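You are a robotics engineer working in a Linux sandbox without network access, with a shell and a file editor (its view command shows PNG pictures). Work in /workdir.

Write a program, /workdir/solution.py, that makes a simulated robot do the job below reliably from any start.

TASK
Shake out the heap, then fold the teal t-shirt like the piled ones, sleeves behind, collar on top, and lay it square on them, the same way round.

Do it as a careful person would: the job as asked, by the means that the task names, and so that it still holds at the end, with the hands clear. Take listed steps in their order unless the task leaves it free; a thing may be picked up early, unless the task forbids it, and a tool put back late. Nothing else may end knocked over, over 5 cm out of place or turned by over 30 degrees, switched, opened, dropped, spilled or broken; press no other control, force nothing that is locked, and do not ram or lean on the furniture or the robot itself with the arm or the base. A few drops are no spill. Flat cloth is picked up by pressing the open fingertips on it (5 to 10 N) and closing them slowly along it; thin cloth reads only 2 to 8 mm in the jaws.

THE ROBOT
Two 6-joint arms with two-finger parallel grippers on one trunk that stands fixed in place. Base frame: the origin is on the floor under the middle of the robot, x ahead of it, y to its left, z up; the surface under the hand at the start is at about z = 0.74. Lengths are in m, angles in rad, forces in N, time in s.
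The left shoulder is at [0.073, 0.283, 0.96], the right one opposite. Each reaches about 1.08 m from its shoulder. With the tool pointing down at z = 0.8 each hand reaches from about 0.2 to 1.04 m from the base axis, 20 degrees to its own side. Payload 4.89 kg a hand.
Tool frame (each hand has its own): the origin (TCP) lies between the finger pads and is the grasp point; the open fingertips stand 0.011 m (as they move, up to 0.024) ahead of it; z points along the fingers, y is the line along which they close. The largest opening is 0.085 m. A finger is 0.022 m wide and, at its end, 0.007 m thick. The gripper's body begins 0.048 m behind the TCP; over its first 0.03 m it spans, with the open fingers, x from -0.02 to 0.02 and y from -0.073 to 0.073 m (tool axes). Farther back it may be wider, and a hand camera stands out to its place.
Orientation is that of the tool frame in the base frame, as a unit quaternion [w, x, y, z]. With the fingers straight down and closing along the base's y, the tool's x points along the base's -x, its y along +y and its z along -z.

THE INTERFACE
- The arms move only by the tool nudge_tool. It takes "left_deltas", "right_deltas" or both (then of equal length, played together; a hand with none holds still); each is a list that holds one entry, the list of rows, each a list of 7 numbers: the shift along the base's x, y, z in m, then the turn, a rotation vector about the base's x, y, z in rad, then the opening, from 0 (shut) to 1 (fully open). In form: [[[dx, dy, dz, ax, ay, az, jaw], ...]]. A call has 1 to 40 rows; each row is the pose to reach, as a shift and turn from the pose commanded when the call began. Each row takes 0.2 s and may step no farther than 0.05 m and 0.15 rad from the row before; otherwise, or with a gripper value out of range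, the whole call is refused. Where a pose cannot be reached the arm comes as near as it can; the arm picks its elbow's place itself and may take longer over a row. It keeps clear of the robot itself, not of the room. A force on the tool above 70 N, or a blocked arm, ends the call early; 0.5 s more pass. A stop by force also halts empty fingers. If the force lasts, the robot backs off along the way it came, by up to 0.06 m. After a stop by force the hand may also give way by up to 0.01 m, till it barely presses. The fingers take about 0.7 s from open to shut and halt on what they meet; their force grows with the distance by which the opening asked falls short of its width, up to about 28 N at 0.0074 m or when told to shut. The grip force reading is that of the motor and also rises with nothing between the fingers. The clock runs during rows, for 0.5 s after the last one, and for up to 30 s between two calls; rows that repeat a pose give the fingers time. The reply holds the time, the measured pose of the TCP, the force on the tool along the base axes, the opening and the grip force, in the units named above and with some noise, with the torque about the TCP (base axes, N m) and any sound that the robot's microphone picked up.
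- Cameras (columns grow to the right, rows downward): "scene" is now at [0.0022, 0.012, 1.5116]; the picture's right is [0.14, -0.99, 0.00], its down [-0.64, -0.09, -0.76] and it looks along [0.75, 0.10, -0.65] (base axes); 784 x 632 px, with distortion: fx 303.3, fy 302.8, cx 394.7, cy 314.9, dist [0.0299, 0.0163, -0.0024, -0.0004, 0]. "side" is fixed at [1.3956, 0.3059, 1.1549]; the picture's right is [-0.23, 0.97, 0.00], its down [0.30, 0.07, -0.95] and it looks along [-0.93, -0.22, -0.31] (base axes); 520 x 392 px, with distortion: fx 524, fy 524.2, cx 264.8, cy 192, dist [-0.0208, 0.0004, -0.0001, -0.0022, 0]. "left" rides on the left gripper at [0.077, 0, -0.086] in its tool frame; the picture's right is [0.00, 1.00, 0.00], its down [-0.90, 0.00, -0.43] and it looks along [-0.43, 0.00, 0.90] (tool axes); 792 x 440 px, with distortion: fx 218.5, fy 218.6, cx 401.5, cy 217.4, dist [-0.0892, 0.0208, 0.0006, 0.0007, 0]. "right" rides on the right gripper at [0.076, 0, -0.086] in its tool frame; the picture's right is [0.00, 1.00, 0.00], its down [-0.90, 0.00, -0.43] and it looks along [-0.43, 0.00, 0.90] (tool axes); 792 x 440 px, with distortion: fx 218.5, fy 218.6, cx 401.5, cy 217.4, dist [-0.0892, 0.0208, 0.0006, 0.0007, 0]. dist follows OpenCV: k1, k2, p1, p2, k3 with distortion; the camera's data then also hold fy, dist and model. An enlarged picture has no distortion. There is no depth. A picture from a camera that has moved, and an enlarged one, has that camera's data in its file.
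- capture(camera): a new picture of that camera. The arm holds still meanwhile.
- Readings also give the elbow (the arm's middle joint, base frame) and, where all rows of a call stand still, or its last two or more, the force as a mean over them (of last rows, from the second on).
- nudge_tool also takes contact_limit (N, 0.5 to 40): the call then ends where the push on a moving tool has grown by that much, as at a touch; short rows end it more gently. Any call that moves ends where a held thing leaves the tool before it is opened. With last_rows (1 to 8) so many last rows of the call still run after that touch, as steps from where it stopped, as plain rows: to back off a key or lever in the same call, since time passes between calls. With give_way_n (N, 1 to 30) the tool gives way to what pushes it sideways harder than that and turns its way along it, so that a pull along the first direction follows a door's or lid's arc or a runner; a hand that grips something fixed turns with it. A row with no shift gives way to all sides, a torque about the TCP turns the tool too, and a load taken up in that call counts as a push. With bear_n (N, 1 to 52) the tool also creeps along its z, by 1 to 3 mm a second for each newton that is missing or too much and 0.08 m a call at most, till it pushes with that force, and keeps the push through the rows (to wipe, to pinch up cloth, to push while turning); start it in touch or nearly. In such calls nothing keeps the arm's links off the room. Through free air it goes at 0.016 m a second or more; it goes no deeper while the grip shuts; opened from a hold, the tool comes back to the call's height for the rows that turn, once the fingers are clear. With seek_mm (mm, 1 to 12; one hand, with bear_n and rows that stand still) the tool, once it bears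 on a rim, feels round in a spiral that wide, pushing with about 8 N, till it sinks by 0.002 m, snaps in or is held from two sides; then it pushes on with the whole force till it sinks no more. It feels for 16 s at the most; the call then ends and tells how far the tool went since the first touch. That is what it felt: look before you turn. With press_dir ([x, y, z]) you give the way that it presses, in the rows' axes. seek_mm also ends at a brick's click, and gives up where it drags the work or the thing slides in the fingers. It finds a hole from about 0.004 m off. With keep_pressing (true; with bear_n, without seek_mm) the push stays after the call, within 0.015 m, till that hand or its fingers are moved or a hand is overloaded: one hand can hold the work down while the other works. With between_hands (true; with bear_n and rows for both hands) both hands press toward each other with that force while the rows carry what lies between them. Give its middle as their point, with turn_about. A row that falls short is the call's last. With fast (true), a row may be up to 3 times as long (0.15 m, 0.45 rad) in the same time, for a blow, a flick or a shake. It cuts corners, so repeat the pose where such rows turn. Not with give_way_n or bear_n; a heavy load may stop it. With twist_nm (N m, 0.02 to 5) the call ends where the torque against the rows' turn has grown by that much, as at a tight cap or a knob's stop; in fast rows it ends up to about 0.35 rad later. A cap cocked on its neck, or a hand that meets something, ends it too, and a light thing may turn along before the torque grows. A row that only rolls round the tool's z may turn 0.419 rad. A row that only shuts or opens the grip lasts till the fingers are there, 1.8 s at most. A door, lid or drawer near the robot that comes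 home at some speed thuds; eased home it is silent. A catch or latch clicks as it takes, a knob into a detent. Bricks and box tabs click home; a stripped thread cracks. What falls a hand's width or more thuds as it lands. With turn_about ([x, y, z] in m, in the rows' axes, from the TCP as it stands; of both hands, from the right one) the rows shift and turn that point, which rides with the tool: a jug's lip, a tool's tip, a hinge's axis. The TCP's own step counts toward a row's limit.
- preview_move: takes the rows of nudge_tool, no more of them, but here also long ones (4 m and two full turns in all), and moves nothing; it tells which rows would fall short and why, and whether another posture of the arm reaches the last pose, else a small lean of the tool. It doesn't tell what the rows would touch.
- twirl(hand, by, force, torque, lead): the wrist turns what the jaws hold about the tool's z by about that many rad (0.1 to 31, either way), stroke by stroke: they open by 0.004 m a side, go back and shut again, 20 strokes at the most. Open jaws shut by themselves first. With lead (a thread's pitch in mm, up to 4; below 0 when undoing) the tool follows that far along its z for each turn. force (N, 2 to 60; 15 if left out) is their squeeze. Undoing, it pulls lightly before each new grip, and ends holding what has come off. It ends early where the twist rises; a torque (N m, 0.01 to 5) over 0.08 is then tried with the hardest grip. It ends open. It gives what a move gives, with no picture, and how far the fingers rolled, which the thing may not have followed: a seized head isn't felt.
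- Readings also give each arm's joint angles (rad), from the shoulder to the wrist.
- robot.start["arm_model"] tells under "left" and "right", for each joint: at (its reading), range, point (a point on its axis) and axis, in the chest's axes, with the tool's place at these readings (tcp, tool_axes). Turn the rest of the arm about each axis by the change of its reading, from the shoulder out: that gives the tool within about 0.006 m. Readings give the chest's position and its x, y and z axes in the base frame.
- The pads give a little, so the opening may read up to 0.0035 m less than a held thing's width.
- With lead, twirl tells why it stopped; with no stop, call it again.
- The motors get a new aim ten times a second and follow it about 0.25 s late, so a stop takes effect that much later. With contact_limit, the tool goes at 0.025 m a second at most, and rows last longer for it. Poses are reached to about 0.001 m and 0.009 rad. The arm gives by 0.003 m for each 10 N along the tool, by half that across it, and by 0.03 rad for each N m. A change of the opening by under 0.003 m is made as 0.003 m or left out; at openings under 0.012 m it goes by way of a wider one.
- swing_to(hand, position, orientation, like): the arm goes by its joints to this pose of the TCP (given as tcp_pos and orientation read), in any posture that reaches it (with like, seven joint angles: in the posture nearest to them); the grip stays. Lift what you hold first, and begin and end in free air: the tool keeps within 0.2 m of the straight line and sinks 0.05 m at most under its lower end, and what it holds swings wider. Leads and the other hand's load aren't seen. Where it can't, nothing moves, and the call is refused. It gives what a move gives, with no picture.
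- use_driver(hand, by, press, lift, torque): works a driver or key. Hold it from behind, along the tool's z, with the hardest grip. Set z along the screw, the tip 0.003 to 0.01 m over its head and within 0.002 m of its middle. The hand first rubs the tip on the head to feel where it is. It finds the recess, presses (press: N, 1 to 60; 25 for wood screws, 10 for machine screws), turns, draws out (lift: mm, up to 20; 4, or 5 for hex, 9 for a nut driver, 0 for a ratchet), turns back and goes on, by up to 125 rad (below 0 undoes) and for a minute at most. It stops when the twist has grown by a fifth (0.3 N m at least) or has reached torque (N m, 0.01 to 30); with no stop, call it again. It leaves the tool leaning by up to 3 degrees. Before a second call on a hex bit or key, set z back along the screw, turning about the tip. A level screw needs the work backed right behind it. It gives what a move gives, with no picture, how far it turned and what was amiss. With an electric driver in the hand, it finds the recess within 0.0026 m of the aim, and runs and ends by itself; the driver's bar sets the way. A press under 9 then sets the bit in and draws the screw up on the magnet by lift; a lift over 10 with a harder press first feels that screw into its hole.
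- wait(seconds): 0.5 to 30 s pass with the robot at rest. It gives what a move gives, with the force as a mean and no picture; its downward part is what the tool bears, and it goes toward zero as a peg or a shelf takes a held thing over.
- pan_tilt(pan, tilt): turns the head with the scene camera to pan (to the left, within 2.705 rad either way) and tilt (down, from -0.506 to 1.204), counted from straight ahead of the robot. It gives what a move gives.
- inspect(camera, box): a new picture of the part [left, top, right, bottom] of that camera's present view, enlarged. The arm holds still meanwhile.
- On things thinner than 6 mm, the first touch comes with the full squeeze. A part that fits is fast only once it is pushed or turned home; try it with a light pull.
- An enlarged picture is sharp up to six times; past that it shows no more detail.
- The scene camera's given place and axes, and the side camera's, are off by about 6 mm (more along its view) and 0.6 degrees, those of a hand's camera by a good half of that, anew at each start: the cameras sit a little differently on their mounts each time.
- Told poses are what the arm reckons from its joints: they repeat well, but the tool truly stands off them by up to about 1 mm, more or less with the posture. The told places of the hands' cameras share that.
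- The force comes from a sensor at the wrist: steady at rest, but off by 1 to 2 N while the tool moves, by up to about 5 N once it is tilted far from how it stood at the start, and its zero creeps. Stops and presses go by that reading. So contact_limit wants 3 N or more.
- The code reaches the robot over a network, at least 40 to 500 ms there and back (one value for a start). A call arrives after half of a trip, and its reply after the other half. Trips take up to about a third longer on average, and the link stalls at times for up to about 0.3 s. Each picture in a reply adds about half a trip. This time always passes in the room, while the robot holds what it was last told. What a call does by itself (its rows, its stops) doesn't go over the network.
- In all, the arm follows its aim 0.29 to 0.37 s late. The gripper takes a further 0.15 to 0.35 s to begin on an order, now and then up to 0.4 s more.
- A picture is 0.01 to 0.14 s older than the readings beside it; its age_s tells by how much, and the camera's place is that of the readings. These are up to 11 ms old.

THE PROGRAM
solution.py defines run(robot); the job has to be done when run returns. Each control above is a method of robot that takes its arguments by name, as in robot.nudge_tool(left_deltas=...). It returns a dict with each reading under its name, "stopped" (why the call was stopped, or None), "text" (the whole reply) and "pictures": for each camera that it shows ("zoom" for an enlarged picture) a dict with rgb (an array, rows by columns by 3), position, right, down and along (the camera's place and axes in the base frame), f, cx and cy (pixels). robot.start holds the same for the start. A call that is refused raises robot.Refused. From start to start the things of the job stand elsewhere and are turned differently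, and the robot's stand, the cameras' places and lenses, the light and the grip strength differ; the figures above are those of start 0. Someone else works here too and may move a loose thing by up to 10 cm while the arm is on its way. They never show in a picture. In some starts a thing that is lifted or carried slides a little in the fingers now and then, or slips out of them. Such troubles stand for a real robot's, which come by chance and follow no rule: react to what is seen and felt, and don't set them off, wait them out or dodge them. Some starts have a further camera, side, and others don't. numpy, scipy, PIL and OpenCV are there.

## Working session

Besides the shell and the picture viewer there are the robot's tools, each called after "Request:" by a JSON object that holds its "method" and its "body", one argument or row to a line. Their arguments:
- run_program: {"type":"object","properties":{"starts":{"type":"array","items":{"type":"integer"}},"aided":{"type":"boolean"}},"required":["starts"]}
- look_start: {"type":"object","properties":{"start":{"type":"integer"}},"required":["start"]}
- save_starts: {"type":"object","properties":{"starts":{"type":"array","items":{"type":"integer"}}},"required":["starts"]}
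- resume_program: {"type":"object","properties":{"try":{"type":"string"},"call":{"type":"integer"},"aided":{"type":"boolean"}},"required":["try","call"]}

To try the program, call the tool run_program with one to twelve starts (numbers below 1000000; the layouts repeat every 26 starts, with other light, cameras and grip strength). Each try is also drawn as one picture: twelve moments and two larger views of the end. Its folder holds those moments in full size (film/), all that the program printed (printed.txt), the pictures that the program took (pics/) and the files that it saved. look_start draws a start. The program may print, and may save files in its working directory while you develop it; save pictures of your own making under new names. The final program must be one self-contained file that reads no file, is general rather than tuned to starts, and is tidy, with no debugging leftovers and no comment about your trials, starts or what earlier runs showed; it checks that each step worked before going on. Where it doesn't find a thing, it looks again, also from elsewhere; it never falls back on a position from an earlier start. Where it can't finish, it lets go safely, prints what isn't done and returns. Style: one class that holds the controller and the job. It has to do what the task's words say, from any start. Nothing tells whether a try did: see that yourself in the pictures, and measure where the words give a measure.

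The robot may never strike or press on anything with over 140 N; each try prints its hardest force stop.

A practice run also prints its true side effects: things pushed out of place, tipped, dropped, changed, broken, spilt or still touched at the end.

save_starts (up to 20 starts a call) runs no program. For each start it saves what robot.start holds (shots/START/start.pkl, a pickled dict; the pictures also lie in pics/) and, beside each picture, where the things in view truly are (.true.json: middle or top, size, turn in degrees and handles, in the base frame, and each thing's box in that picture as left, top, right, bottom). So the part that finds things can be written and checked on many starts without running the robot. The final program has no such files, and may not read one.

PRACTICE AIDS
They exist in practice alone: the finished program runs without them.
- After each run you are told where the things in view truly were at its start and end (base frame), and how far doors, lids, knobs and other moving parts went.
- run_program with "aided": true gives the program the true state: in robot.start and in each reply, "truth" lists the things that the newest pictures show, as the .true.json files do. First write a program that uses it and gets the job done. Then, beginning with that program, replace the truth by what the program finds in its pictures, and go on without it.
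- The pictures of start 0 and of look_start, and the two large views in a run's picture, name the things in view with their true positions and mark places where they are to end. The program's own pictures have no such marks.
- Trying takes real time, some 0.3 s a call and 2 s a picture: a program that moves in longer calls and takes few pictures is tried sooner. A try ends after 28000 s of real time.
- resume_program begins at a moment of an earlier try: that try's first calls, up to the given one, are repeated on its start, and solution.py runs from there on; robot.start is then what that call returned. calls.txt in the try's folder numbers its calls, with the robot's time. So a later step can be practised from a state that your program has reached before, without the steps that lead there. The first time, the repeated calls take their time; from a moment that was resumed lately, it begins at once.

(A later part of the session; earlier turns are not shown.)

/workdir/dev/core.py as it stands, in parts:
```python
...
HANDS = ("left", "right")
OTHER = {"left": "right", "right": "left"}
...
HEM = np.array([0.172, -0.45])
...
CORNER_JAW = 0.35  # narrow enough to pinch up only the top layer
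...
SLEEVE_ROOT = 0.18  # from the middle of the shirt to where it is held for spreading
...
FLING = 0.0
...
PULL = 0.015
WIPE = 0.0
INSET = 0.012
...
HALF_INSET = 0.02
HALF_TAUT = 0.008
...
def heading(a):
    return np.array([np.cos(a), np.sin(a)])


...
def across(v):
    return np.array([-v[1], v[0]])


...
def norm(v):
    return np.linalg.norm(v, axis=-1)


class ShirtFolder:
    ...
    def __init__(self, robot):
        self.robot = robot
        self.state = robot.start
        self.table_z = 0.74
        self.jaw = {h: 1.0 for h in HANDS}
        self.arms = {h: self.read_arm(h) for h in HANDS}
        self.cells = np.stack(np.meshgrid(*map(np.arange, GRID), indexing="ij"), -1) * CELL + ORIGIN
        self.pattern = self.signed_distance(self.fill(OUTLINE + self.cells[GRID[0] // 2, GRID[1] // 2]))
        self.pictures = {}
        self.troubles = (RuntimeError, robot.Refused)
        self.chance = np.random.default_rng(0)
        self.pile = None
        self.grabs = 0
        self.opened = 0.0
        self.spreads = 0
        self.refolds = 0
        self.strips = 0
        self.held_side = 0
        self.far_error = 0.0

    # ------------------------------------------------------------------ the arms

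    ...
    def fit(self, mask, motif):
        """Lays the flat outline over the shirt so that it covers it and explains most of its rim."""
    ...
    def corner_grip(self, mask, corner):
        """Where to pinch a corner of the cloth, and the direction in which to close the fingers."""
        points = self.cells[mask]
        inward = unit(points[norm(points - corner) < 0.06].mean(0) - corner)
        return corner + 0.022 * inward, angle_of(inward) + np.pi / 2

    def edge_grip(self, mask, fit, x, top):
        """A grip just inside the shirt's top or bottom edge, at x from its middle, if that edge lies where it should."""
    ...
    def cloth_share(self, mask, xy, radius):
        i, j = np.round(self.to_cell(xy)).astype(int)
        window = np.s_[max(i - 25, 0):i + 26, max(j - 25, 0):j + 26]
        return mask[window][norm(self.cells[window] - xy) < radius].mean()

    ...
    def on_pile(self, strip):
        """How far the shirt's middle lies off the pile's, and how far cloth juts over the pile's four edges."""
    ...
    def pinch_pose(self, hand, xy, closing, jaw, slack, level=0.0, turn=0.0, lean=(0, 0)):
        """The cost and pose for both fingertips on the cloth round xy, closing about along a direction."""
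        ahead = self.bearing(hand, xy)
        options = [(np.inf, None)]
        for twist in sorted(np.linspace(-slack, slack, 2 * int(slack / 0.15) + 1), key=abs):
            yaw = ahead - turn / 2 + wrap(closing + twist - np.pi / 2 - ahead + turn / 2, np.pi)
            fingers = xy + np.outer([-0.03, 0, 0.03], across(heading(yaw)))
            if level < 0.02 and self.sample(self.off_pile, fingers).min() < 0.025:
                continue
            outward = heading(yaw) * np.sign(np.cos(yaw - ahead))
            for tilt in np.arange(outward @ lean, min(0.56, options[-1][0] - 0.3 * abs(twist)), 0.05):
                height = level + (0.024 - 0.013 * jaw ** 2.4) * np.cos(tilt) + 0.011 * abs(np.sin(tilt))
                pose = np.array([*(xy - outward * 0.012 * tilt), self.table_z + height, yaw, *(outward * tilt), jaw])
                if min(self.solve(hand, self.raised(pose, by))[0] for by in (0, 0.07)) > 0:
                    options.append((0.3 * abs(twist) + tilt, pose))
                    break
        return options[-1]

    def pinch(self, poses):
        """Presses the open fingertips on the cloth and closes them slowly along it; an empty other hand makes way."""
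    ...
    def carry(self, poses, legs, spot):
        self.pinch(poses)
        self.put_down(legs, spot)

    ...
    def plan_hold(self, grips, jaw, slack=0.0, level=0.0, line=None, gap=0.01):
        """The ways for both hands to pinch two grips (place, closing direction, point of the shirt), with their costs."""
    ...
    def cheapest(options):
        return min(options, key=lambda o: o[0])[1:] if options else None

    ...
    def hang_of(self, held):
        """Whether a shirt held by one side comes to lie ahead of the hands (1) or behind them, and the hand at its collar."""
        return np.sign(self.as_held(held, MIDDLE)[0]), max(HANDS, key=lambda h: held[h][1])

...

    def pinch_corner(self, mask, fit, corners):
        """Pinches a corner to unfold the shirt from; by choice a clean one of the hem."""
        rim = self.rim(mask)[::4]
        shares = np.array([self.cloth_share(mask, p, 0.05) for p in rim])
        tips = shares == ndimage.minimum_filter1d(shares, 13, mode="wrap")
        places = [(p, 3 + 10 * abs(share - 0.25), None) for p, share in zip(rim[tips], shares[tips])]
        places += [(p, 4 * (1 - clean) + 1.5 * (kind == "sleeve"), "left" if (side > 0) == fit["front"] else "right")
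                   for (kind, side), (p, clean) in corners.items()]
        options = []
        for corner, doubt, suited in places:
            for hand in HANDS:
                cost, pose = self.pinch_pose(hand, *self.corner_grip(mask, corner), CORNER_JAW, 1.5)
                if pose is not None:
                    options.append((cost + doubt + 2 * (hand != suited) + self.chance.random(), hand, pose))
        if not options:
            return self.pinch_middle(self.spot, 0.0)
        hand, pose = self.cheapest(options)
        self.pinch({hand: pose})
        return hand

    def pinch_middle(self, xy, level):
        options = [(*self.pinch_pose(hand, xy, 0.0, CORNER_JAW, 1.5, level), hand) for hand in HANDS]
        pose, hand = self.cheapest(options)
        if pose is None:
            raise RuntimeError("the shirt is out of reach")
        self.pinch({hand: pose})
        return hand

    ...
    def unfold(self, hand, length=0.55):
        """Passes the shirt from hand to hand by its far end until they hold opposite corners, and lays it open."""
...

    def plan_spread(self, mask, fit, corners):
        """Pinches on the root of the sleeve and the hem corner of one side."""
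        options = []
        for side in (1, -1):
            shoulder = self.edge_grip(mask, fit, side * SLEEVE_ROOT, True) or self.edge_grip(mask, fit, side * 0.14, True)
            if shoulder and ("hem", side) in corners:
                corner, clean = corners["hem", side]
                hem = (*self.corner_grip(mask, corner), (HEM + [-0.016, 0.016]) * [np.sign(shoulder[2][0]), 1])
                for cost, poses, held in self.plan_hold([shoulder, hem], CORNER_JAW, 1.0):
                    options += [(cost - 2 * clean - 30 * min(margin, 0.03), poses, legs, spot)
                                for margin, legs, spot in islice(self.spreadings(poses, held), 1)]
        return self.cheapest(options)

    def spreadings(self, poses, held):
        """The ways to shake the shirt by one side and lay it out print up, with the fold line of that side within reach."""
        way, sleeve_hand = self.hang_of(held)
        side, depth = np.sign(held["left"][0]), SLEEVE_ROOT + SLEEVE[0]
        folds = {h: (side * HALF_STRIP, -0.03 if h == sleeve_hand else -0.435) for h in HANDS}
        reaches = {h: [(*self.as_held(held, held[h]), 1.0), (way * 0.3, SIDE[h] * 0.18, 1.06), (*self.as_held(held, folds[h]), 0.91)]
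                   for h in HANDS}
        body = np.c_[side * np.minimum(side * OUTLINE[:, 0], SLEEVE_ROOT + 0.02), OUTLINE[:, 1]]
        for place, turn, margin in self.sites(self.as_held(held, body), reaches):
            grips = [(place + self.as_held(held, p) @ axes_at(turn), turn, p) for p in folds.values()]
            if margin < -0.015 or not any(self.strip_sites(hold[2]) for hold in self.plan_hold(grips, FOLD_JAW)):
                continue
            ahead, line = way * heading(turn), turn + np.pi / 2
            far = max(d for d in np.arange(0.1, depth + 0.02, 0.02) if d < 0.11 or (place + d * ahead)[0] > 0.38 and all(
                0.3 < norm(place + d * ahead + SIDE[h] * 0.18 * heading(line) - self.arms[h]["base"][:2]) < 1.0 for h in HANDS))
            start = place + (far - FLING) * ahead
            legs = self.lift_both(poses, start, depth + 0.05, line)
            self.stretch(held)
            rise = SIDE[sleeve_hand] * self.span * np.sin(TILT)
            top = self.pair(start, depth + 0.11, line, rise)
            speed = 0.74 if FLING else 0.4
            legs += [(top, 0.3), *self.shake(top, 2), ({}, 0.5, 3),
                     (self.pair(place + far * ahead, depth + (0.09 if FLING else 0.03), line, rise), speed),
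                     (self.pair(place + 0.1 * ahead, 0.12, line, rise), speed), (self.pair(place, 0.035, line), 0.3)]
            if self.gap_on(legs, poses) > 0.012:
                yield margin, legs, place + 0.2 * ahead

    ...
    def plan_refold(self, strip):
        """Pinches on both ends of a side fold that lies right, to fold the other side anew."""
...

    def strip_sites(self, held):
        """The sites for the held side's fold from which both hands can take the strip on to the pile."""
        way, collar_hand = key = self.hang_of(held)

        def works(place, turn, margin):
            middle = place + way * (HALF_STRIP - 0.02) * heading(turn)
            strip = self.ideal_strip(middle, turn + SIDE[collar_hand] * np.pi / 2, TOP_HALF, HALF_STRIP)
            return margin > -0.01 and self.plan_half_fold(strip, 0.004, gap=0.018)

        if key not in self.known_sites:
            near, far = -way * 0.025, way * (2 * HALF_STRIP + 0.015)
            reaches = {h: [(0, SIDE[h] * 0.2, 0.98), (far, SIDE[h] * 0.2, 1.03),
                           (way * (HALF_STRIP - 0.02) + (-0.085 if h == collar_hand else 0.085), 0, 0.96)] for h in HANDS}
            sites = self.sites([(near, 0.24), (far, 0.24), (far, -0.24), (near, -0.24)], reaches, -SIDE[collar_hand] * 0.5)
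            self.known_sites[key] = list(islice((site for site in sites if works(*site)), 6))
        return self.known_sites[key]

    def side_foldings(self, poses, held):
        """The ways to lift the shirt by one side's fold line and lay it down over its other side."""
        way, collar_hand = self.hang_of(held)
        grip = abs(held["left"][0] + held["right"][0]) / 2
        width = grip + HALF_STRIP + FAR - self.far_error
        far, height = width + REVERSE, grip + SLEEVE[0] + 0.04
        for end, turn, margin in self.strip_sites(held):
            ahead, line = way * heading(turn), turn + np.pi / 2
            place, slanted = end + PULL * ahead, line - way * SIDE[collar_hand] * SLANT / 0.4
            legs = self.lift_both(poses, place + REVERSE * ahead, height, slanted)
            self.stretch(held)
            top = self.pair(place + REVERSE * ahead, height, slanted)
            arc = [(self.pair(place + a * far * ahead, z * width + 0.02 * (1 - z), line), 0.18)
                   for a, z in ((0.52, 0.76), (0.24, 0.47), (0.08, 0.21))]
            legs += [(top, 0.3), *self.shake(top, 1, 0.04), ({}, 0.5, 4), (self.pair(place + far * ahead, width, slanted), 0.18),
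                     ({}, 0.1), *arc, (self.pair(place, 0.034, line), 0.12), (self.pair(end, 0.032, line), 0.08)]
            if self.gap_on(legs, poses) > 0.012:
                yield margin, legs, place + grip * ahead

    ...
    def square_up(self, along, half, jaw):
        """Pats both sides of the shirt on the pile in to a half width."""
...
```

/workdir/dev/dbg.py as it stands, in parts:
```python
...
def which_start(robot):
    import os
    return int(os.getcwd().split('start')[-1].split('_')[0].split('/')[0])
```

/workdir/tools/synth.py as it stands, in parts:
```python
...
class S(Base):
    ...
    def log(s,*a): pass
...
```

```bash
cd /workdir; cat dev/dbg.py; ls tools; cat tools/all4.sh; cat tools/synth.py
```

```text
import time, json, pickle, sys, traceback
import core
from core import *
class Dbg(ShirtFolder):
    """Development logging."""
    def log(self,*a):
        with open('log.txt','a') as f: print(*a,file=f)
    def call(self,name,**k):
        t=time.time(); cpu=time.process_time()-getattr(self,'cpu',0)
        try: r=super().call(name,**k)
        except self.robot.Refused as e:
            self.log('  REFUSED',name,e); raise
        self.cpu=time.process_time()
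        self.ncall=getattr(self,'ncall',0)+1
        if r.get('truth'): self.truth=r['truth']
        if 'left_tcp_pos' in r:
            n=len((k.get('left_deltas') or k.get('right_deltas') or [[]])[0])
            opt={a:b for a,b in k.items() if 'deltas' not in a and a!='fast' and name!='swing_to'}
            self.log(f"  [{self.ncall}] {name[:5]} n={n} {opt or ''} cpu {cpu:.1f} real {time.time()-t:.0f} t={r['clock']}",' | '.join(f"{h[0]} {np.round(r[h+'_tcp_pos'],3).tolist()} w{r[h+'_grip_width']} F{np.round(r[h+'_contact_force']).astype(int).tolist()}" for h in HANDS))
            for l in r['text'].split('\n'):
                if l and not any(l.startswith(x) for x in('left_','right_','clock','chest','head','left joints','right joints')): self.log('      !',l[:250])
        return r
    def shirt_truth(self):
        for t in getattr(self,'truth',None) or self.robot.start.get('truth',[]):
            if t['name']=='teal t-shirt': return t
    def note(self,name=None,mask=None,pts=(),motif=None,lines=(),text=None,cameras=(),z=None):
        np.set_printoptions(precision=3,suppress=True,linewidth=300,legacy='1.25')
        if text is not None:
            if isinstance(text,dict): text={k:(np.round(np.asarray(v,float),3).tolist() if not isinstance(v,dict) else {a:np.round(b,3).tolist() for a,b in v.items()}) for k,v in text.items()}
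            self.log(name or '',str(text).replace('\n','').replace('array',''))
        if name is None: return
        self.nshow=getattr(self,'nshow',0)+1
        for c in cameras:
            if c in self.robot.start['pictures'] or c=='scene':
                cv2.imwrite(f'c{self.nshow:02d}_{name}_{c}.png',self.call('capture',camera=c)['pictures'][c]['rgb'][:,:,::-1])
        t=self.shirt_truth()
        if t: self.log('   truth',name,'open',t['lies_open'],t['own_corners'],t['neck'],'top',t['top_z'],'corners',t['corners'])
        pickle.dump(dict(name=name,pictures=self.pictures,truth=getattr(self,'truth',None),state={k:v for k,v in self.state.items() if k!='pictures'},jaw=self.jaw,pile=self.pile,
             mask=None if mask is None else np.packbits(mask),motif=None if motif is None else np.packbits(motif),pts=pts,lines=lines,z=z or (self.pile['z'] if name=='pile' else 0.744)),open(f'd{self.nshow:02d}_{name}.pkl','wb'))
        if name=='pile': np.savez_compressed('table.npz',table=self.table.astype(np.float16),clutter=self.clutter)
    last=''
    def measure_pile(self,*a):
        super().measure_pile(*a); self.note('pile',lines=[self.outline_of(self.pile)],text=self.pile)
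        self.log('   truth pile',[(t['centre'],t['yaw']) for t in getattr(self,'truth',None) or [] if t['name'].startswith('folded')])
    def find_shirt(self):
        r=super().find_shirt()
        if r and sys._getframe(1).f_code.co_name=='draw_out': self.note('line',r[0],[],r[1])
        return r
    def grab_heap(self,mask):
        self.note('heap',mask); return super().grab_heap(mask)
    def fit(self,mask,motif):
        f=super().fit(mask,motif); c=self.free_corners(mask,f)
        self.note('fit'+self.last,mask,[p[0] for p in c.values()],motif,lines=[f['origin']+OUTLINE@f['axes']],text=dict(f,clean={k[0][0]+str(k[1]):v[1] for k,v in c.items()})); self.last=''
        return f
    def as_strip(self,mask,motif):
        s=super().as_strip(mask,motif)
        if s:
            n=self.held_side; e=lambda side:side*np.polyval(s['edges'][side],[s['collar']-0.04,0,s['hem']+0.02])
            self.note('strip'+self.last,mask,[],motif,text=dict(s,near=e(n),far=e(-n),far_error=self.far_error),cameras=('side',)); self.last=''
        return s
    def on_pile(self,strip):
        r=super().on_pile(strip)
        self.note('end',cameras=('side',),z=self.pile['top']+0.012,lines=[self.outline_of(self.pile)],text=dict(shift=r[0],jut=r[1]) if r else 'none')
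        self.log('   truth pile',[(t['centre'],t['yaw']) for t in getattr(self,'truth',None) or [] if t['name'].startswith('folded')])
        return r
    def plan_hold(self,*a,**k):
        r=super().plan_hold(*a,**k)
        if not hasattr(self,'helds'): self.helds={}
        for c,p,h in r: self.helds[id(p)]=(p,h)
        return r
    def spread(self,poses,*a):
        held=self.helds[id(poses)][1]; self.last='-sp'+('' if self.as_held(held,MIDDLE)[0]>0 else 'A'); self.log('SPREAD',self.last,held); return super().spread(poses,*a)
    def fold_sides(self,side,poses,*a):
        held=self.helds[id(poses)][1]; self.last='-side'+('' if self.as_held(held,MIDDLE)[0]>0 else 'A'); self.log('SIDEFOLD',self.last,held,poses); return super().fold_sides(side,poses,*a)
    def open_diagonal(self):
        self.last='-dg'; self.log('DIAG',round(norm(self.pose('left')[:2]-self.pose('right')[:2]),3)); return super().open_diagonal()
    def recover(self):
        self.note(text=('trouble',sys.exc_info()[1])); return super().recover()
def which_start(robot):
    import os
    return int(os.getcwd().split('start')[-1].split('_')[0].split('/')[0])
all4.sh
big.py
cam.py
col.py
crop.py
feas.py
lay2.py
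layouts.py
meas.py
mock.py
offline.py
ov.py
ov2.py
sheet.py
show.py
synth.py
t_clear.py
t_end.py
t_fit.py
t_moved.py
t_pack.py
t_reach.py
t_sites.py
t_strip.py
t_table.py
t_why.py
S="${@:-1 5 6 11 17 23}"
(OUT=a python synth.py $S; FLIP=1 OUT=b python synth.py $S) | grep -v "^The t-shirt" > /tmp/s1.txt 2>&1 &
(BACK=1 OUT=c python synth.py $S; BACK=1 FLIP=1 OUT=d python synth.py $S) | grep -v "^The t-shirt" > /tmp/s2.txt 2>&1; wait; cat /tmp/s1.txt /tmp/s2.txt
python -c "
import cv2,numpy as np; cv2.imwrite('../view/a.png',np.vstack([cv2.imread(f'../view/{n}.png') for n in 'abcd']))"
"""Runs the stages on ideal cloth shapes; reports reach and clearance along all paths."""
from offline import *
from mock import Mock
import traceback, core
sys.path.insert(0,'/workdir')
Base=ShirtFolder
if os.environ.get('EXP'):
    import solution; Base=solution.Exp
def rigid(src,dst):
    a=angle_of(dst[1]-dst[0])-angle_of(src[1]-src[0]); R=axes_at(a)
    return lambda p:(np.asarray(p)-src.mean(0))@R+dst.mean(0)
VASE=np.array([(-0.015,-0.095),(0.015,-0.095),(0.04,-0.16),(0.04,-0.215),(-0.04,-0.215),(-0.04,-0.16)])
class S(Base):
    stage='heap'
    def log(s,*a): pass
    def note(s,*a,**k): pass
    def call(s,*a,**k): return ShirtFolder.call(s,*a,**k)
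    def photo(s,c): return None
    def track_pile(s): pass
    def pinch_corner(s,*a):
        h=super().pinch_corner(*a); s.out.append('CORNER'+h[0]); s.BACK=False; return h
    def measure_pile(s,*a): s.look(s.pile['middle'],apart=0.13,height=0.3)
    def on_pile(s,strip): s.look(s.pile['middle'],apart=0.13,height=0.33); return np.zeros(2),np.zeros((2,2))
    def recover(s): s.out.append('TROUBLE '+str(sys.exc_info()[1])); raise KeyError
    def route(s,legs,start=None):
        if sys._getframe(1).f_code.co_name!='move': return super().route(legs,start)
        paths=super().route(legs); n=max(map(len,paths.values()))
        sp=min(s.solve(h,p)[0] for h,ps in paths.items() for p in ps); cl=min(s.clearance({h:paths[h][k] for h in paths}) for k in range(n))
        f=sys._getframe(2); f=f.f_back if f.f_code.co_name in('put_down',) else f
        if sp<-0.012 or cl<0.012: s.out.append(f'<<{f.f_code.co_name} reach {sp:.3f} clear {cl:.3f} L{sys._getframe(2).f_lineno}>>')
        return paths
    def find_shirt(s):
        mo=np.zeros(GRID,bool)
        if s.stage=='heap': m=norm(s.cells-s.heap)<0.09
        elif s.stage=='line': m=s.fill(s.line); s.drawn.append(([s.line],(120,120,120)))
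        else: m=np.any([s.fill(p) for p in s.polys],0); mo=s.fill(s.vase) if s.vase is not None else mo; s.drawn.append((s.polys,s.col))
        s.spot=s.cells[m].mean(0); return m,mo
    def look(s,spot,hands=HANDS,*a,**k):
        if len(hands)==1:
            p=s.pose(OTHER[hands[0]])[:2]; d=unit(spot-p); l=0.3 if s.stage=='heap' else 0.55; s.stage='line'
            s.line=np.array([p+across(d)*0.02,p+d*(l-0.1)+across(d)*0.06,p+d*l,p+d*(l-0.1)-across(d)*0.06,p-across(d)*0.02])
        super().look(spot,hands,*a,**k)
    def put_down(s,legs,*a):
        s.end=np.array([legs[-1][0][h][:2] for h in HANDS if h in legs[-1][0]]); super().put_down(legs,*a)
    def open_diagonal(s):
        r=super().open_diagonal(); s.stage='flat'; s.out.append('diag'); s.col=(255,0,255)
        for m in(1,-1):
            O=OUTLINE*[m,1]; src=np.array([HEM*[-m,1]+[m*0.018,0.018],SLEEVE*[m,1]-[m*0.02,0.01]]); H=s.end[::s.FLIP]; T=rigid(src,H); P=T(O)
            n=across(unit(s.end[0]-s.end[1]))
            if (T(SLEEVE*[-m,1])-H[0])@n>0: break
        side=(P-H[0])@n; s.polys=[P-np.minimum(side,0)[:,None]*n,P-2*np.minimum(side,0)[:,None]*n]
        s.vase=None if s.BACK else T(VASE); return r
    def put(s,held,poly):
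        T=rigid(np.array([held[h] for h in HANDS]),s.end); s.polys=[T(poly)]; s.vase=T(VASE)
    def plan_hold(s,*a,**k):
        r=super().plan_hold(*a,**k)
        for c,p,h in r: s.helds[id(p)]=(p,h)
        return r
    def spread(s,poses,*a):
        held=s.helds[id(poses)][1]; super().spread(poses,*a); k=np.sign(held['left'][0]); s.put(held,np.c_[k*np.minimum(k*OUTLINE[:,0],0.195),OUTLINE[:,1]]); s.out.append('spread'+'A'*int(s.as_held(held,MIDDLE)[0]<0)); s.col=(0,0,255)
    def fold_sides(s,side,poses,*a):
        held=s.helds[id(poses)][1]; super().fold_sides(side,poses,*a); w=0.105; s.put(held,[(w,-0.017),(0.05,0.01),(-0.05,0.01),(-w,-0.017),(-w,-0.45),(w,-0.45)]); s.out.append('side'+'A'*int(s.as_held(held,MIDDLE)[0]<0)); s.col=(255,255,0)
    def stack(s,*a):
        s.out.append('lay'); r=super().stack(*a); t=s.state['clock']; s.square_up(0.06,0.105,0.7); s.out.append('pat'*(s.state['clock']>t)); return r
S.BACK=bool(os.environ.get('BACK')); S.FLIP=-1 if os.environ.get('FLIP') else 1
if __name__=='__main__':
  ims=[]; core.TIME_ALLOWED=200
  for n in map(int,sys.argv[1:] or range(26)):
    b=folder(n,S); b.robot=Mock(n); b.troubles=(RuntimeError,Mock.Refused); b.heap=b.spot=L[n]['heap']; b.out=[]; b.drawn=[]; b.helds={}; t0=time.time()
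    try: b.run()
    except KeyError: pass
    except Exception: traceback.print_exc()
    print(n,round(b.state['clock']),f'cpu{time.time()-t0:.0f}',' '.join(b.out)[:700],flush=True)
    im=np.full((*GRID,3),40,np.uint8); im[b.table>0]=(190,160,120); im[b.off_pile<0]=(40,130,120)
    for polys,col in b.drawn: cv2.polylines(im,[np.round(b.to_cell(p)[:,::-1]).astype(np.int32) for p in polys],True,col,3)
    im=cv2.resize(np.ascontiguousarray(im[440::-1,800:100:-1]),None,fx=0.45,fy=0.45,interpolation=cv2.INTER_AREA); cv2.putText(im,str(n),(3,15),0,.6,(255,255,255),2); ims.append(im)
  sheet([ims],os.environ.get('OUT','a'))
```

```bash
cd /workdir/tools; time bash all4.sh 1 5 6 9 11 17 23; cat t_why.py t_sites.py; cat offline.py
```

```text
1 91 cpu3 diag spread side lay pat
5 94 cpu3 diag spread side lay pat
6 92 cpu3 diag spread side lay pat
9 94 cpu7 diag spread side lay <<square_up reach -0.020 clear 0.198 L1149>> pat
Not done: the t-shirt does not lie folded on the pile (the time is up).
11 221 cpu26 diag CORNERl diag CORNERl diag CORNERl diag CORNERl diag CORNERl diag CORNERl diag CORNERl diag
Not done: the t-shirt does not lie folded on the pile (the time is up).
17 219 cpu23 diag CORNERl diag CORNERl diag CORNERl diag CORNERl diag CORNERl diag CORNERl diag CORNERl diag
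Not done: the t-shirt does not lie folded on the pile (the time is up).
23 229 cpu23 diag CORNERl diag CORNERl diag CORNERl diag CORNERl diag CORNERl diag CORNERl diag CORNERl diag
(396, 1890, 3)
1 93 cpu3 diag spread side lay pat
Not done: the t-shirt does not lie folded on the pile (the time is up).
5 228 cpu14 diag CORNERr diag CORNERr diag CORNERr diag CORNERr diag CORNERr diag CORNERr diag CORNERr diag
6 95 cpu2 diag spread side lay <<pinch reach 0.011 clear 0.011 L727>> pat
9 94 cpu4 diag spread side lay <<square_up reach -0.020 clear 0.198 L1149>> pat
11 95 cpu2 diag spread side lay pat
17 94 cpu2 diag spread side lay pat
23 98 cpu4 diag spread side lay <<square_up reach -0.047 clear 0.081 L1149>> pat
(396, 1890, 3)
1 91 cpu2 diag spreadA sideA lay pat
5 94 cpu3 diag spreadA side lay pat
6 93 cpu2 diag spreadA side lay pat
9 94 cpu6 diag spreadA side lay <<square_up reach -0.020 clear 0.198 L1149>> pat
Not done: the t-shirt does not lie folded on the pile (the time is up).
11 221 cpu32 diag CORNERr diag CORNERl diag CORNERl diag CORNERl diag CORNERl diag CORNERl diag CORNERl diag
Not done: the t-shirt does not lie folded on the pile (the time is up).
17 219 cpu21 diag CORNERr diag CORNERl diag CORNERl diag CORNERl diag CORNERl diag CORNERl diag CORNERl diag
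Not done: the t-shirt does not lie folded on the pile (the time is up).
23 227 cpu15 diag CORNERr diag CORNERl diag CORNERl diag CORNERl diag CORNERl diag CORNERl diag CORNERl diag
(396, 1890, 3)
1 93 cpu3 diag spreadA side lay pat
Not done: the t-shirt does not lie folded on the pile (the time is up).
5 227 cpu15 diag CORNERl diag CORNERr diag CORNERr diag CORNERr diag CORNERr diag CORNERr diag CORNERr diag
6 121 cpu5 diag CORNERl diag spread side lay <<pinch reach 0.011 clear 0.011 L727>> pat
9 93 cpu5 diag spreadA side lay <<square_up reach -0.020 clear 0.198 L1149>> pat
11 120 cpu6 diag CORNERl diag spread side lay pat
17 120 cpu6 diag CORNERl diag spread side lay pat
23 98 cpu4 diag spreadA side lay <<square_up reach -0.047 clear 0.081 L1149>> pat
(396, 1890, 3)
from synth import *
class W(S):
    def spreadings(s,poses,held):
        o=s.sites; rec=[]
        def sites(*a,**k):
            r=o(*a,**k)
            if sys._getframe(1).f_code.co_name=='spreadings': print('  sites',s.hang_of(held),[(np.round(p,2).tolist(),round(t,2),round(m,3)) for p,t,m in r[:4]],sum(m>-0.015 for p,t,m in r))
            return r
        g=s.gap_on
        def gap(*a):
            r=g(*a)
            if sys._getframe(1).f_code.co_name=='spreadings': print('   gap',round(r,3),end='')
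            return r
        s.sites=sites; s.gap_on=gap; r=list(islice(super().spreadings(poses,held),1)); del s.sites,s.gap_on; return iter(r)
    def plan_hold(s,grips,*a,**k):
        r=super().plan_hold(grips,*a,**k)
        if sys._getframe(1).f_code.co_name=='plan_spread': print(' hold',[np.round(g[0],2).tolist() for g in grips],len(r),[round(float(s.sample(s.off_pile,g[0])),3) for g in grips])
        return r
    def plan_spread(s,*a):
        r=super().plan_spread(*a); print('plan',bool(r)); raise KeyError
for n in map(int,sys.argv[1:]):
    print('==',n); b=folder(n,W); b.robot=Mock(n); b.troubles=(RuntimeError,Mock.Refused); b.heap=b.spot=L[n]['heap']; b.out=[]; b.drawn=[]; b.helds={}
    try: b.run()
    except KeyError: pass
from offline import *
import core
ims=[]
for n in map(int,sys.argv[1:] or range(26)):
    b=folder(n); out=[]
    for way in (1,-1):
      for ch in HANDS:
        for side in (1,-1):
            held={ch:np.array([side*.098,-.03]),OTHER[ch]:np.array([side*.098,-.435])}
            if b.hang_of(held)==(way,ch): break
        t=time.time(); S=b.strip_sites(held); out.append(f"way{way} collar-{ch[0]}: {len(S)} {max([s[2] for s in S],default=-9):.3f}")
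    print(n,' | '.join(out))
    im=np.full((*GRID,3),40,np.uint8); im[b.table>0]=(190,160,120); im[b.off_pile<0]=(40,130,120)
    P=lambda p:tuple(np.round(b.to_cell(p)[::-1]).astype(int))
    cv2.line(im,P(b.pile['middle']),P(b.pile['middle']+0.11*heading(b.pile['turn'])),(255,255,255),3)
    for h in HANDS: cv2.circle(im,P(b.arms[h]['base']),int(0.95/CELL),(255,0,0),1)
    for (way,ch),S in b.known_sites.items():
        for p,t,m in S[:1]:
            poly=p+np.array([(-way*.02,.23),(way*.19,.23),(way*.19,-.23),(-way*.02,-.23)])@axes_at(t); cv2.polylines(im,[np.round(b.to_cell(poly)[:,::-1]).astype(np.int32)],True,(255*int(way>0),255*int(ch=="left"),255),2)
    im=cv2.resize(np.ascontiguousarray(im[440::-1,800:100:-1]),None,fx=0.6,fy=0.6,interpolation=cv2.INTER_AREA); cv2.putText(im,str(n),(3,15),0,.6,(255,255,255),2); ims.append(im)
sheet([ims])
import sys,pickle,glob,time,os; sys.path.insert(0,'/workdir/dev')
from core import *
np.set_printoptions(precision=3,suppress=True,linewidth=200,legacy='1.25')
L=pickle.load(open('/workdir/dev/layouts.pkl','rb'))
class R:
    class Refused(Exception): pass
def folder(s,cls=ShirtFolder):
    r=R(); r.start=pickle.load(open(f'/workdir/shots/{s%26}/start.pkl','rb')); b=cls(r); l=L[s%26]
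    loc=b.cells@l['axes'].T; b.table=np.minimum(loc-l['limits'][:,0],l['limits'][:,1]-loc).min(-1); b.clutter=np.zeros(GRID,bool); b.clutter[-1,-1]=True
    b.set_pile(dict(middle=l['pile'],turn=l['yaw']+np.pi/2,width=0.21,length=0.235,z=0.773,top=0.781)); return b
def load(f):
    s=int(f.split('start')[-1].split('/')[0].split('_')[0]); b=folder(s); d=pickle.load(open(f,'rb')); b.pictures=d['pictures']; b.state=d['state']
    if d.get('pile'): b.set_pile(d['pile'])
    return b,d
def mosaic(b,z):
    im=np.zeros((*GRID,3),np.uint8); best=np.full(GRID,9.)
    for c,p in b.pictures.items():
        col,seen=b.from_above(p,z); d=norm(b.cells-p['position'][:2])+(c=='scene'); take=seen&(d<best); im[take]=col[take].clip(0,255); best[take]=d[take]
    return (255*(im/255.)**0.8).astype(np.uint8)
def draw(b,z,mask=None,motif=None,pts=(),lines=(),truth=None,centre=None,half=0.36,scale=1.0,label=''):
    im=mosaic(b,z)
    if centre is None: centre=b.cells[mask].mean(0) if mask is not None else b.pile['middle'] if b.pile else np.array([0.65,0])
    n=int(2*half/CELL*scale); c=b.to_cell(centre)
    M=np.array([[-scale,0,n/2+scale*c[1]],[0,-scale,n/2+scale*c[0]]]); im=cv2.warpAffine(im,M,(n,n),flags=cv2.INTER_CUBIC)
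    px=lambda p:np.round(b.to_cell(np.array(p))[...,::-1]@M[:,:2].T+M[:,2]).astype(np.int32)
    for m,col in((mask,(255,255,0)),(motif,(255,0,255))):
        if m is not None:
            for o in cv2.findContours(m.astype(np.uint8),cv2.RETR_LIST,cv2.CHAIN_APPROX_NONE)[0]: cv2.polylines(im,[px(o[:,0,::-1]*CELL+ORIGIN)],True,col,1)
    for l in lines: cv2.polylines(im,[px(l)],True,(255,60,60),1)
    for t in truth or []:
        if t['name']=='teal t-shirt':
            for p,col in zip(t['own_corners']+[t['neck']],[(255,0,0),(255,120,0),(0,0,255),(0,160,255),(255,255,255)]): cv2.circle(im,tuple(px(p)),3,col,-1)
    for p in pts: cv2.drawMarker(im,tuple(px(p)),(0,255,0),cv2.MARKER_CROSS,10,2)
    cv2.putText(im,label,(3,13),0,.45,(255,255,255),1); return im
def sheet(rows,name='a',width=1900):
    z=np.zeros_like(rows[0][0]); per=min(max(map(len,rows)),width//z.shape[1])
    rows=[r[i:i+per] for r in rows for i in range(0,len(r),per)]
    out=np.vstack([np.hstack(r+[z]*(per-len(r))) for r in rows]); cv2.imwrite(f'/workdir/view/{name}.png',out[:,:,::-1]); print(out.shape)
real	2m9.045s
user	4m5.733s
sys	0m0.996s
```

View /workdir/view/a.png

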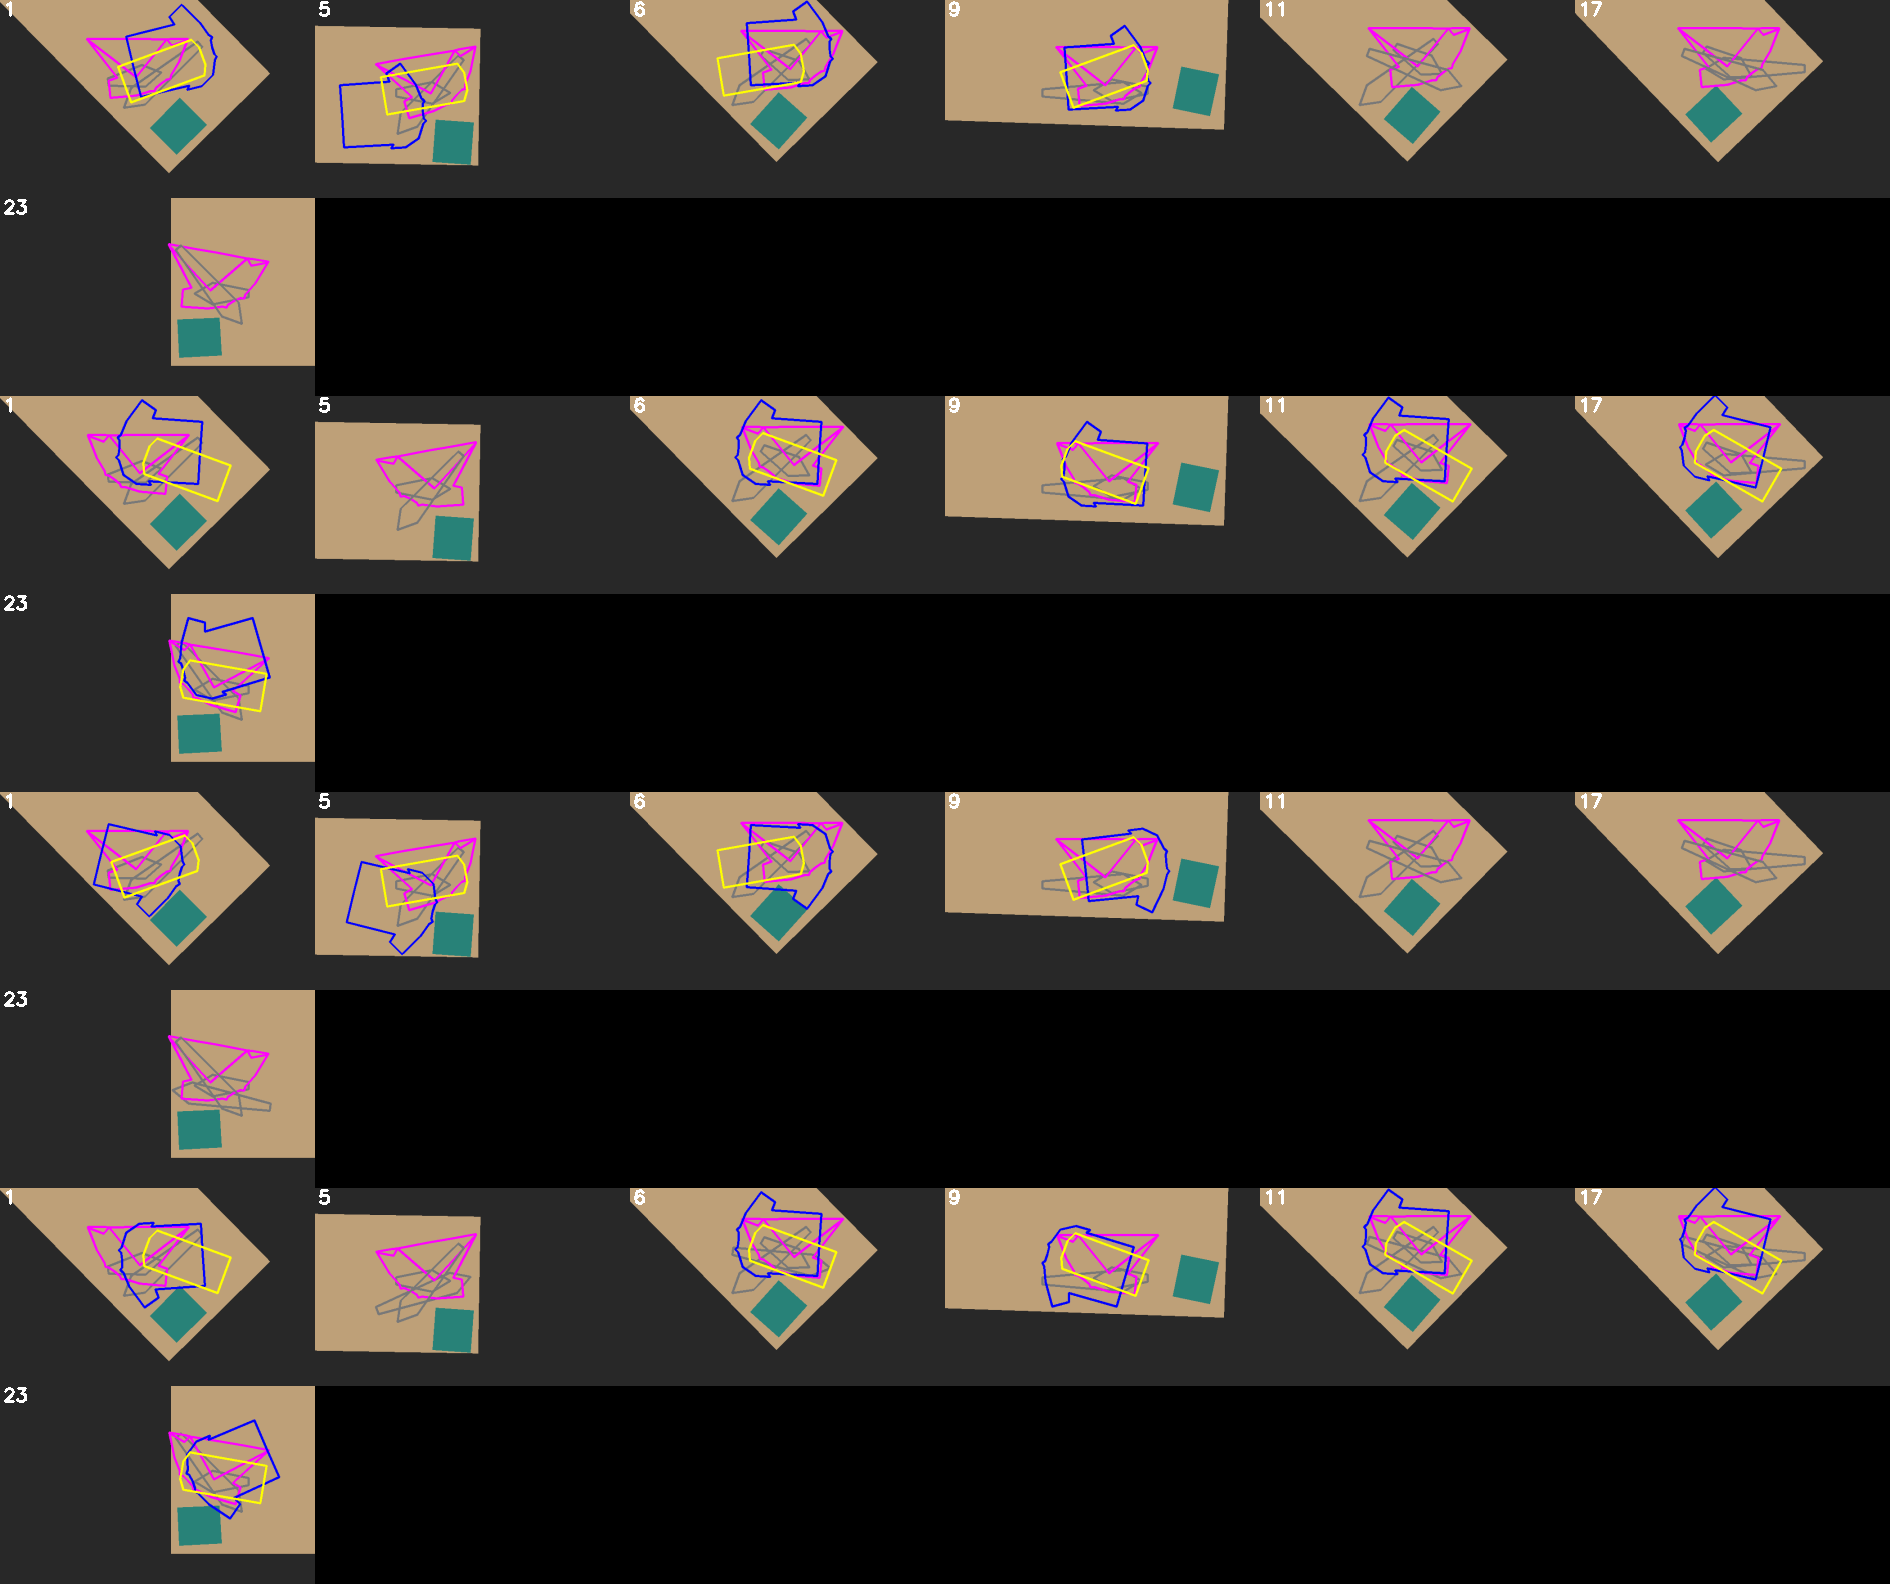

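```bash
cd /workdir/dev && python - <<'E'
import re
s=open('core.py').read()
old=s[s.index('    def pinch_corner(self'):s.index('    def pinch_middle')]
new='''    def pinch_corner(self, mask, fit, corners):
        """Pinches a corner to unfold the shirt from; by choice a clean one of the hem.

        The hand is chosen so that the print comes up and the collar lies to a side where there is room to fold.
        """
        rim = self.rim(mask)[::4]
        shares = np.array([self.cloth_share(mask, p, 0.05) for p in rim])
        tips = shares == ndimage.minimum_filter1d(shares, 13, mode="wrap")
        places = [(p, 5 + 10 * abs(share - 0.25), None, None) for p, share in zip(rim[tips], shares[tips])]
        places += [(p, 4 * (1 - clean) + 1.5 * (kind == "sleeve"), kind, "left" if (side > 0) == fit["front"] else "right")
                   for (kind, side), (p, clean) in corners.items()]
        options = []
        for corner, doubt, kind, suited in places:
            for hand in HANDS:
                cost, pose = self.pinch_pose(hand, *self.corner_grip(mask, corner), CORNER_JAW, 1.5)
                collar_hand = OTHER[hand] if kind == "hem" else hand
                cramped = 4 * (not self.strip_sites(1, collar_hand)) + self.dead_ends[collar_hand] if kind else 2
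                if pose is not None:
                    options.append((cost + doubt + cramped + 2 * (hand != suited) + self.chance.random(), hand, pose))
        if not options:
            return self.pinch_middle(self.spot, 0.0)
        hand, pose = self.cheapest(options)
        self.pinch({hand: pose})
        return hand

'''
s=s.replace(old,new)
old=s[s.index('    def plan_spread(self'):s.index('    def spreadings')]
new='''    def plan_spread(self, mask, fit, corners):
        """Pinches on the root of the sleeve and the hem corner of one side."""
        for root in (SLEEVE_ROOT, SLEEVE_ROOT + 0.03, SLEEVE_ROOT - 0.04):
            options = []
            for side in (1, -1):
                shoulder = self.edge_grip(mask, fit, side * root, True)
                if shoulder and ("hem", side) in corners:
                    corner, clean = corners["hem", side]
                    hem = (*self.corner_grip(mask, corner), (HEM + [-0.016, 0.016]) * [np.sign(shoulder[2][0]), 1])
                    for cost, poses, held in self.plan_hold([shoulder, hem], CORNER_JAW, 1.0):
                        options += [(cost - 2 * clean - 30 * min(margin, 0.03), poses, legs, spot)
                                    for margin, legs, spot in islice(self.spreadings(poses, held), 1)]
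            if options:
                return self.cheapest(options)
        if corners:
            self.dead_ends["left" if fit["axes"][1, 1] > 0 else "right"] += 1
        return None

'''
s=s.replace(old,new)
s=s.replace('''    def strip_sites(self, held):
        """The sites for the held side's fold from which both hands can take the strip on to the pile."""
        way, collar_hand = key = self.hang_of(held)
''','''    def strip_sites(self, way, collar_hand):
        """The sites for the held side's fold from which both hands can take the strip on to the pile."""
        key = way, collar_hand
''')
s=s.replace('self.strip_sites(hold[2])','self.strip_sites(*self.hang_of(hold[2]))').replace('self.strip_sites(held)','self.strip_sites(way, collar_hand)')
s=s.replace("        self.far_error = 0.0\n","        self.far_error = 0.0\n        self.dead_ends = {h: 0 for h in HANDS}\n")
s=s.replace("fingers = xy + np.outer([-0.03, 0, 0.03], across(heading(yaw)))","fingers = xy + np.outer([-1, 0, 1], across(heading(yaw))) * 0.055 * jaw")
open('core.py','w').write(s)
s=open('../tools/synth.py').read()
s=s.replace("""        h=super().pinch_corner(*a); s.out.append('CORNER'+h[0]); s.BACK=False; return h""",
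"""        h=super().pinch_corner(*a); p=s.pose(h)[:2]; c=min(a[2].items(),key=lambda kv:norm(kv[1][0]-p)); (kind,side)=c[0]
        s.out.append('CORNER'+h[0]+kind[0]); s.BACK=h!=('left' if (side>0)==(s.vase is not None) else 'right'); s.FLIP=1 if (h=='left')==(kind=='hem') else -1; return h""")
open('../tools/synth.py','w').write(s)
s=open('../tools/t_sites.py').read().replace('b.strip_sites(held)','b.strip_sites(way,ch)'); open('../tools/t_sites.py','w').write(s)
E
cd ../tools; time bash all4.sh 1 5 6 11 17 23
```

```text
1 91 cpu2 diag spread side lay pat
5 94 cpu2 diag spread side lay pat
6 92 cpu2 diag spread side lay pat
11 92 cpu2 diag spread side lay pat
17 91 cpu2 diag spread side lay pat
23 125 cpu6 diag CORNERls diag spread side lay <<square_up reach -0.047 clear 0.081 L1160>> pat
(198, 1890, 3)
1 93 cpu2 diag spread side lay pat
5 120 cpu4 diag CORNERrs diag spread side lay pat
6 95 cpu2 diag spread side lay <<pinch reach 0.011 clear 0.011 L728>> pat
11 95 cpu1 diag spread side lay pat
17 94 cpu2 diag spread side lay pat
23 98 cpu3 diag spread side lay <<square_up reach -0.047 clear 0.081 L1160>> pat
(198, 1890, 3)
1 91 cpu2 diag spreadA sideA lay pat
5 94 cpu2 diag spreadA side lay pat
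6 93 cpu2 diag spreadA side lay pat
11 118 cpu6 diag CORNERrs diag spread side lay pat
17 116 cpu6 diag CORNERrs diag spread side lay pat
23 123 cpu5 diag CORNERrh diag spread side lay <<square_up reach -0.047 clear 0.081 L1160>> pat
(198, 1890, 3)
1 93 cpu3 diag spreadA side lay pat
5 119 cpu5 diag CORNERlh diag spread side lay pat
6 96 cpu3 diag spreadA side lay <<pinch reach 0.011 clear 0.011 L728>> pat
11 120 cpu7 diag CORNERls diag spread side lay pat
17 120 cpu8 diag CORNERls diag spread side lay pat
23 98 cpu6 diag spreadA side lay <<square_up reach -0.047 clear 0.081 L1160>> pat
(198, 1890, 3)
real	0m57.548s
user	1m27.717s
sys	0m0.718s
```

```bash
cd /workdir && cat > solution.py <<'E'
import sys
sys.path.insert(0, '/workdir/dev')
from dbg import *
V = {9: dict(), 35: dict(WIPE=0.03), 0: dict(PULL=0.03), 2: dict(FLING=0.2, HALF_TAUT=0.016), 5: dict(WIPE=0.03, INSET=0.02), 6: dict(),
     10: dict(PULL=0.03, INSET=0.02, HALF_TAUT=0.016), 11: dict(FLING=0.2, INSET=0.005), 13: dict(WIPE=0.03, HALF_INSET=0.012), 17: dict(PULL=0.03, HALF_INSET=0.012),
     20: dict(FLING=0.2, WIPE=0.03, PULL=0.0), 23: dict(HALF_TAUT=0.016)}
class Exp(Dbg):
    cycle = 0
    def is_neat(self, strip):
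        neat = super().is_neat(strip); self.log('NEAT', neat)
        return self.cycle > 0 or self.refolds > 0 or not self.plan_refold(strip)
    def stack(self, strip, plan):
        self.cycle += 1
        self.carry(*plan); self.on_pile(strip)
        self.log('PAT'); self.square_up(0.06, 0.105, 0.7); self.on_pile(strip)
        if self.state['clock'] > 165: return True
        self.unfold(self.pinch_middle(self.pile["middle"], self.pile["top"] - self.table_z + 0.012))
        return False
def run(robot):
    d = Exp(robot); n = which_start(robot)
    core.TIME_ALLOWED = 240
    for k, v in V[n].items(): setattr(core, k, v)
    d.log(V[n])
    try:
        d.run()
    except Exception:
        d.log(traceback.format_exc()); print(traceback.format_exc()[-600:])
E
cd tools; EXP=1 python synth.py 0 9 | tail -5; cp ../dev/core.py ../dev/core_008.py
```

```text
The t-shirt is shaken out, folded and lies on the pile.
0 202 cpu4 diag spread side side lay diag pat spread side lay pat
The t-shirt is shaken out, folded and lies on the pile.
9 205 cpu7 diag spread side side lay <<square_up reach -0.020 clear 0.198 L1160>> diag <<square_up reach -0.020 clear 0.198 L1160>> pat spread side lay <<square_up reach -0.020 clear 0.198 L1160>> <<square_up reach -0.020 clear 0.198 L1160>> pat
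(198, 630, 3)
```

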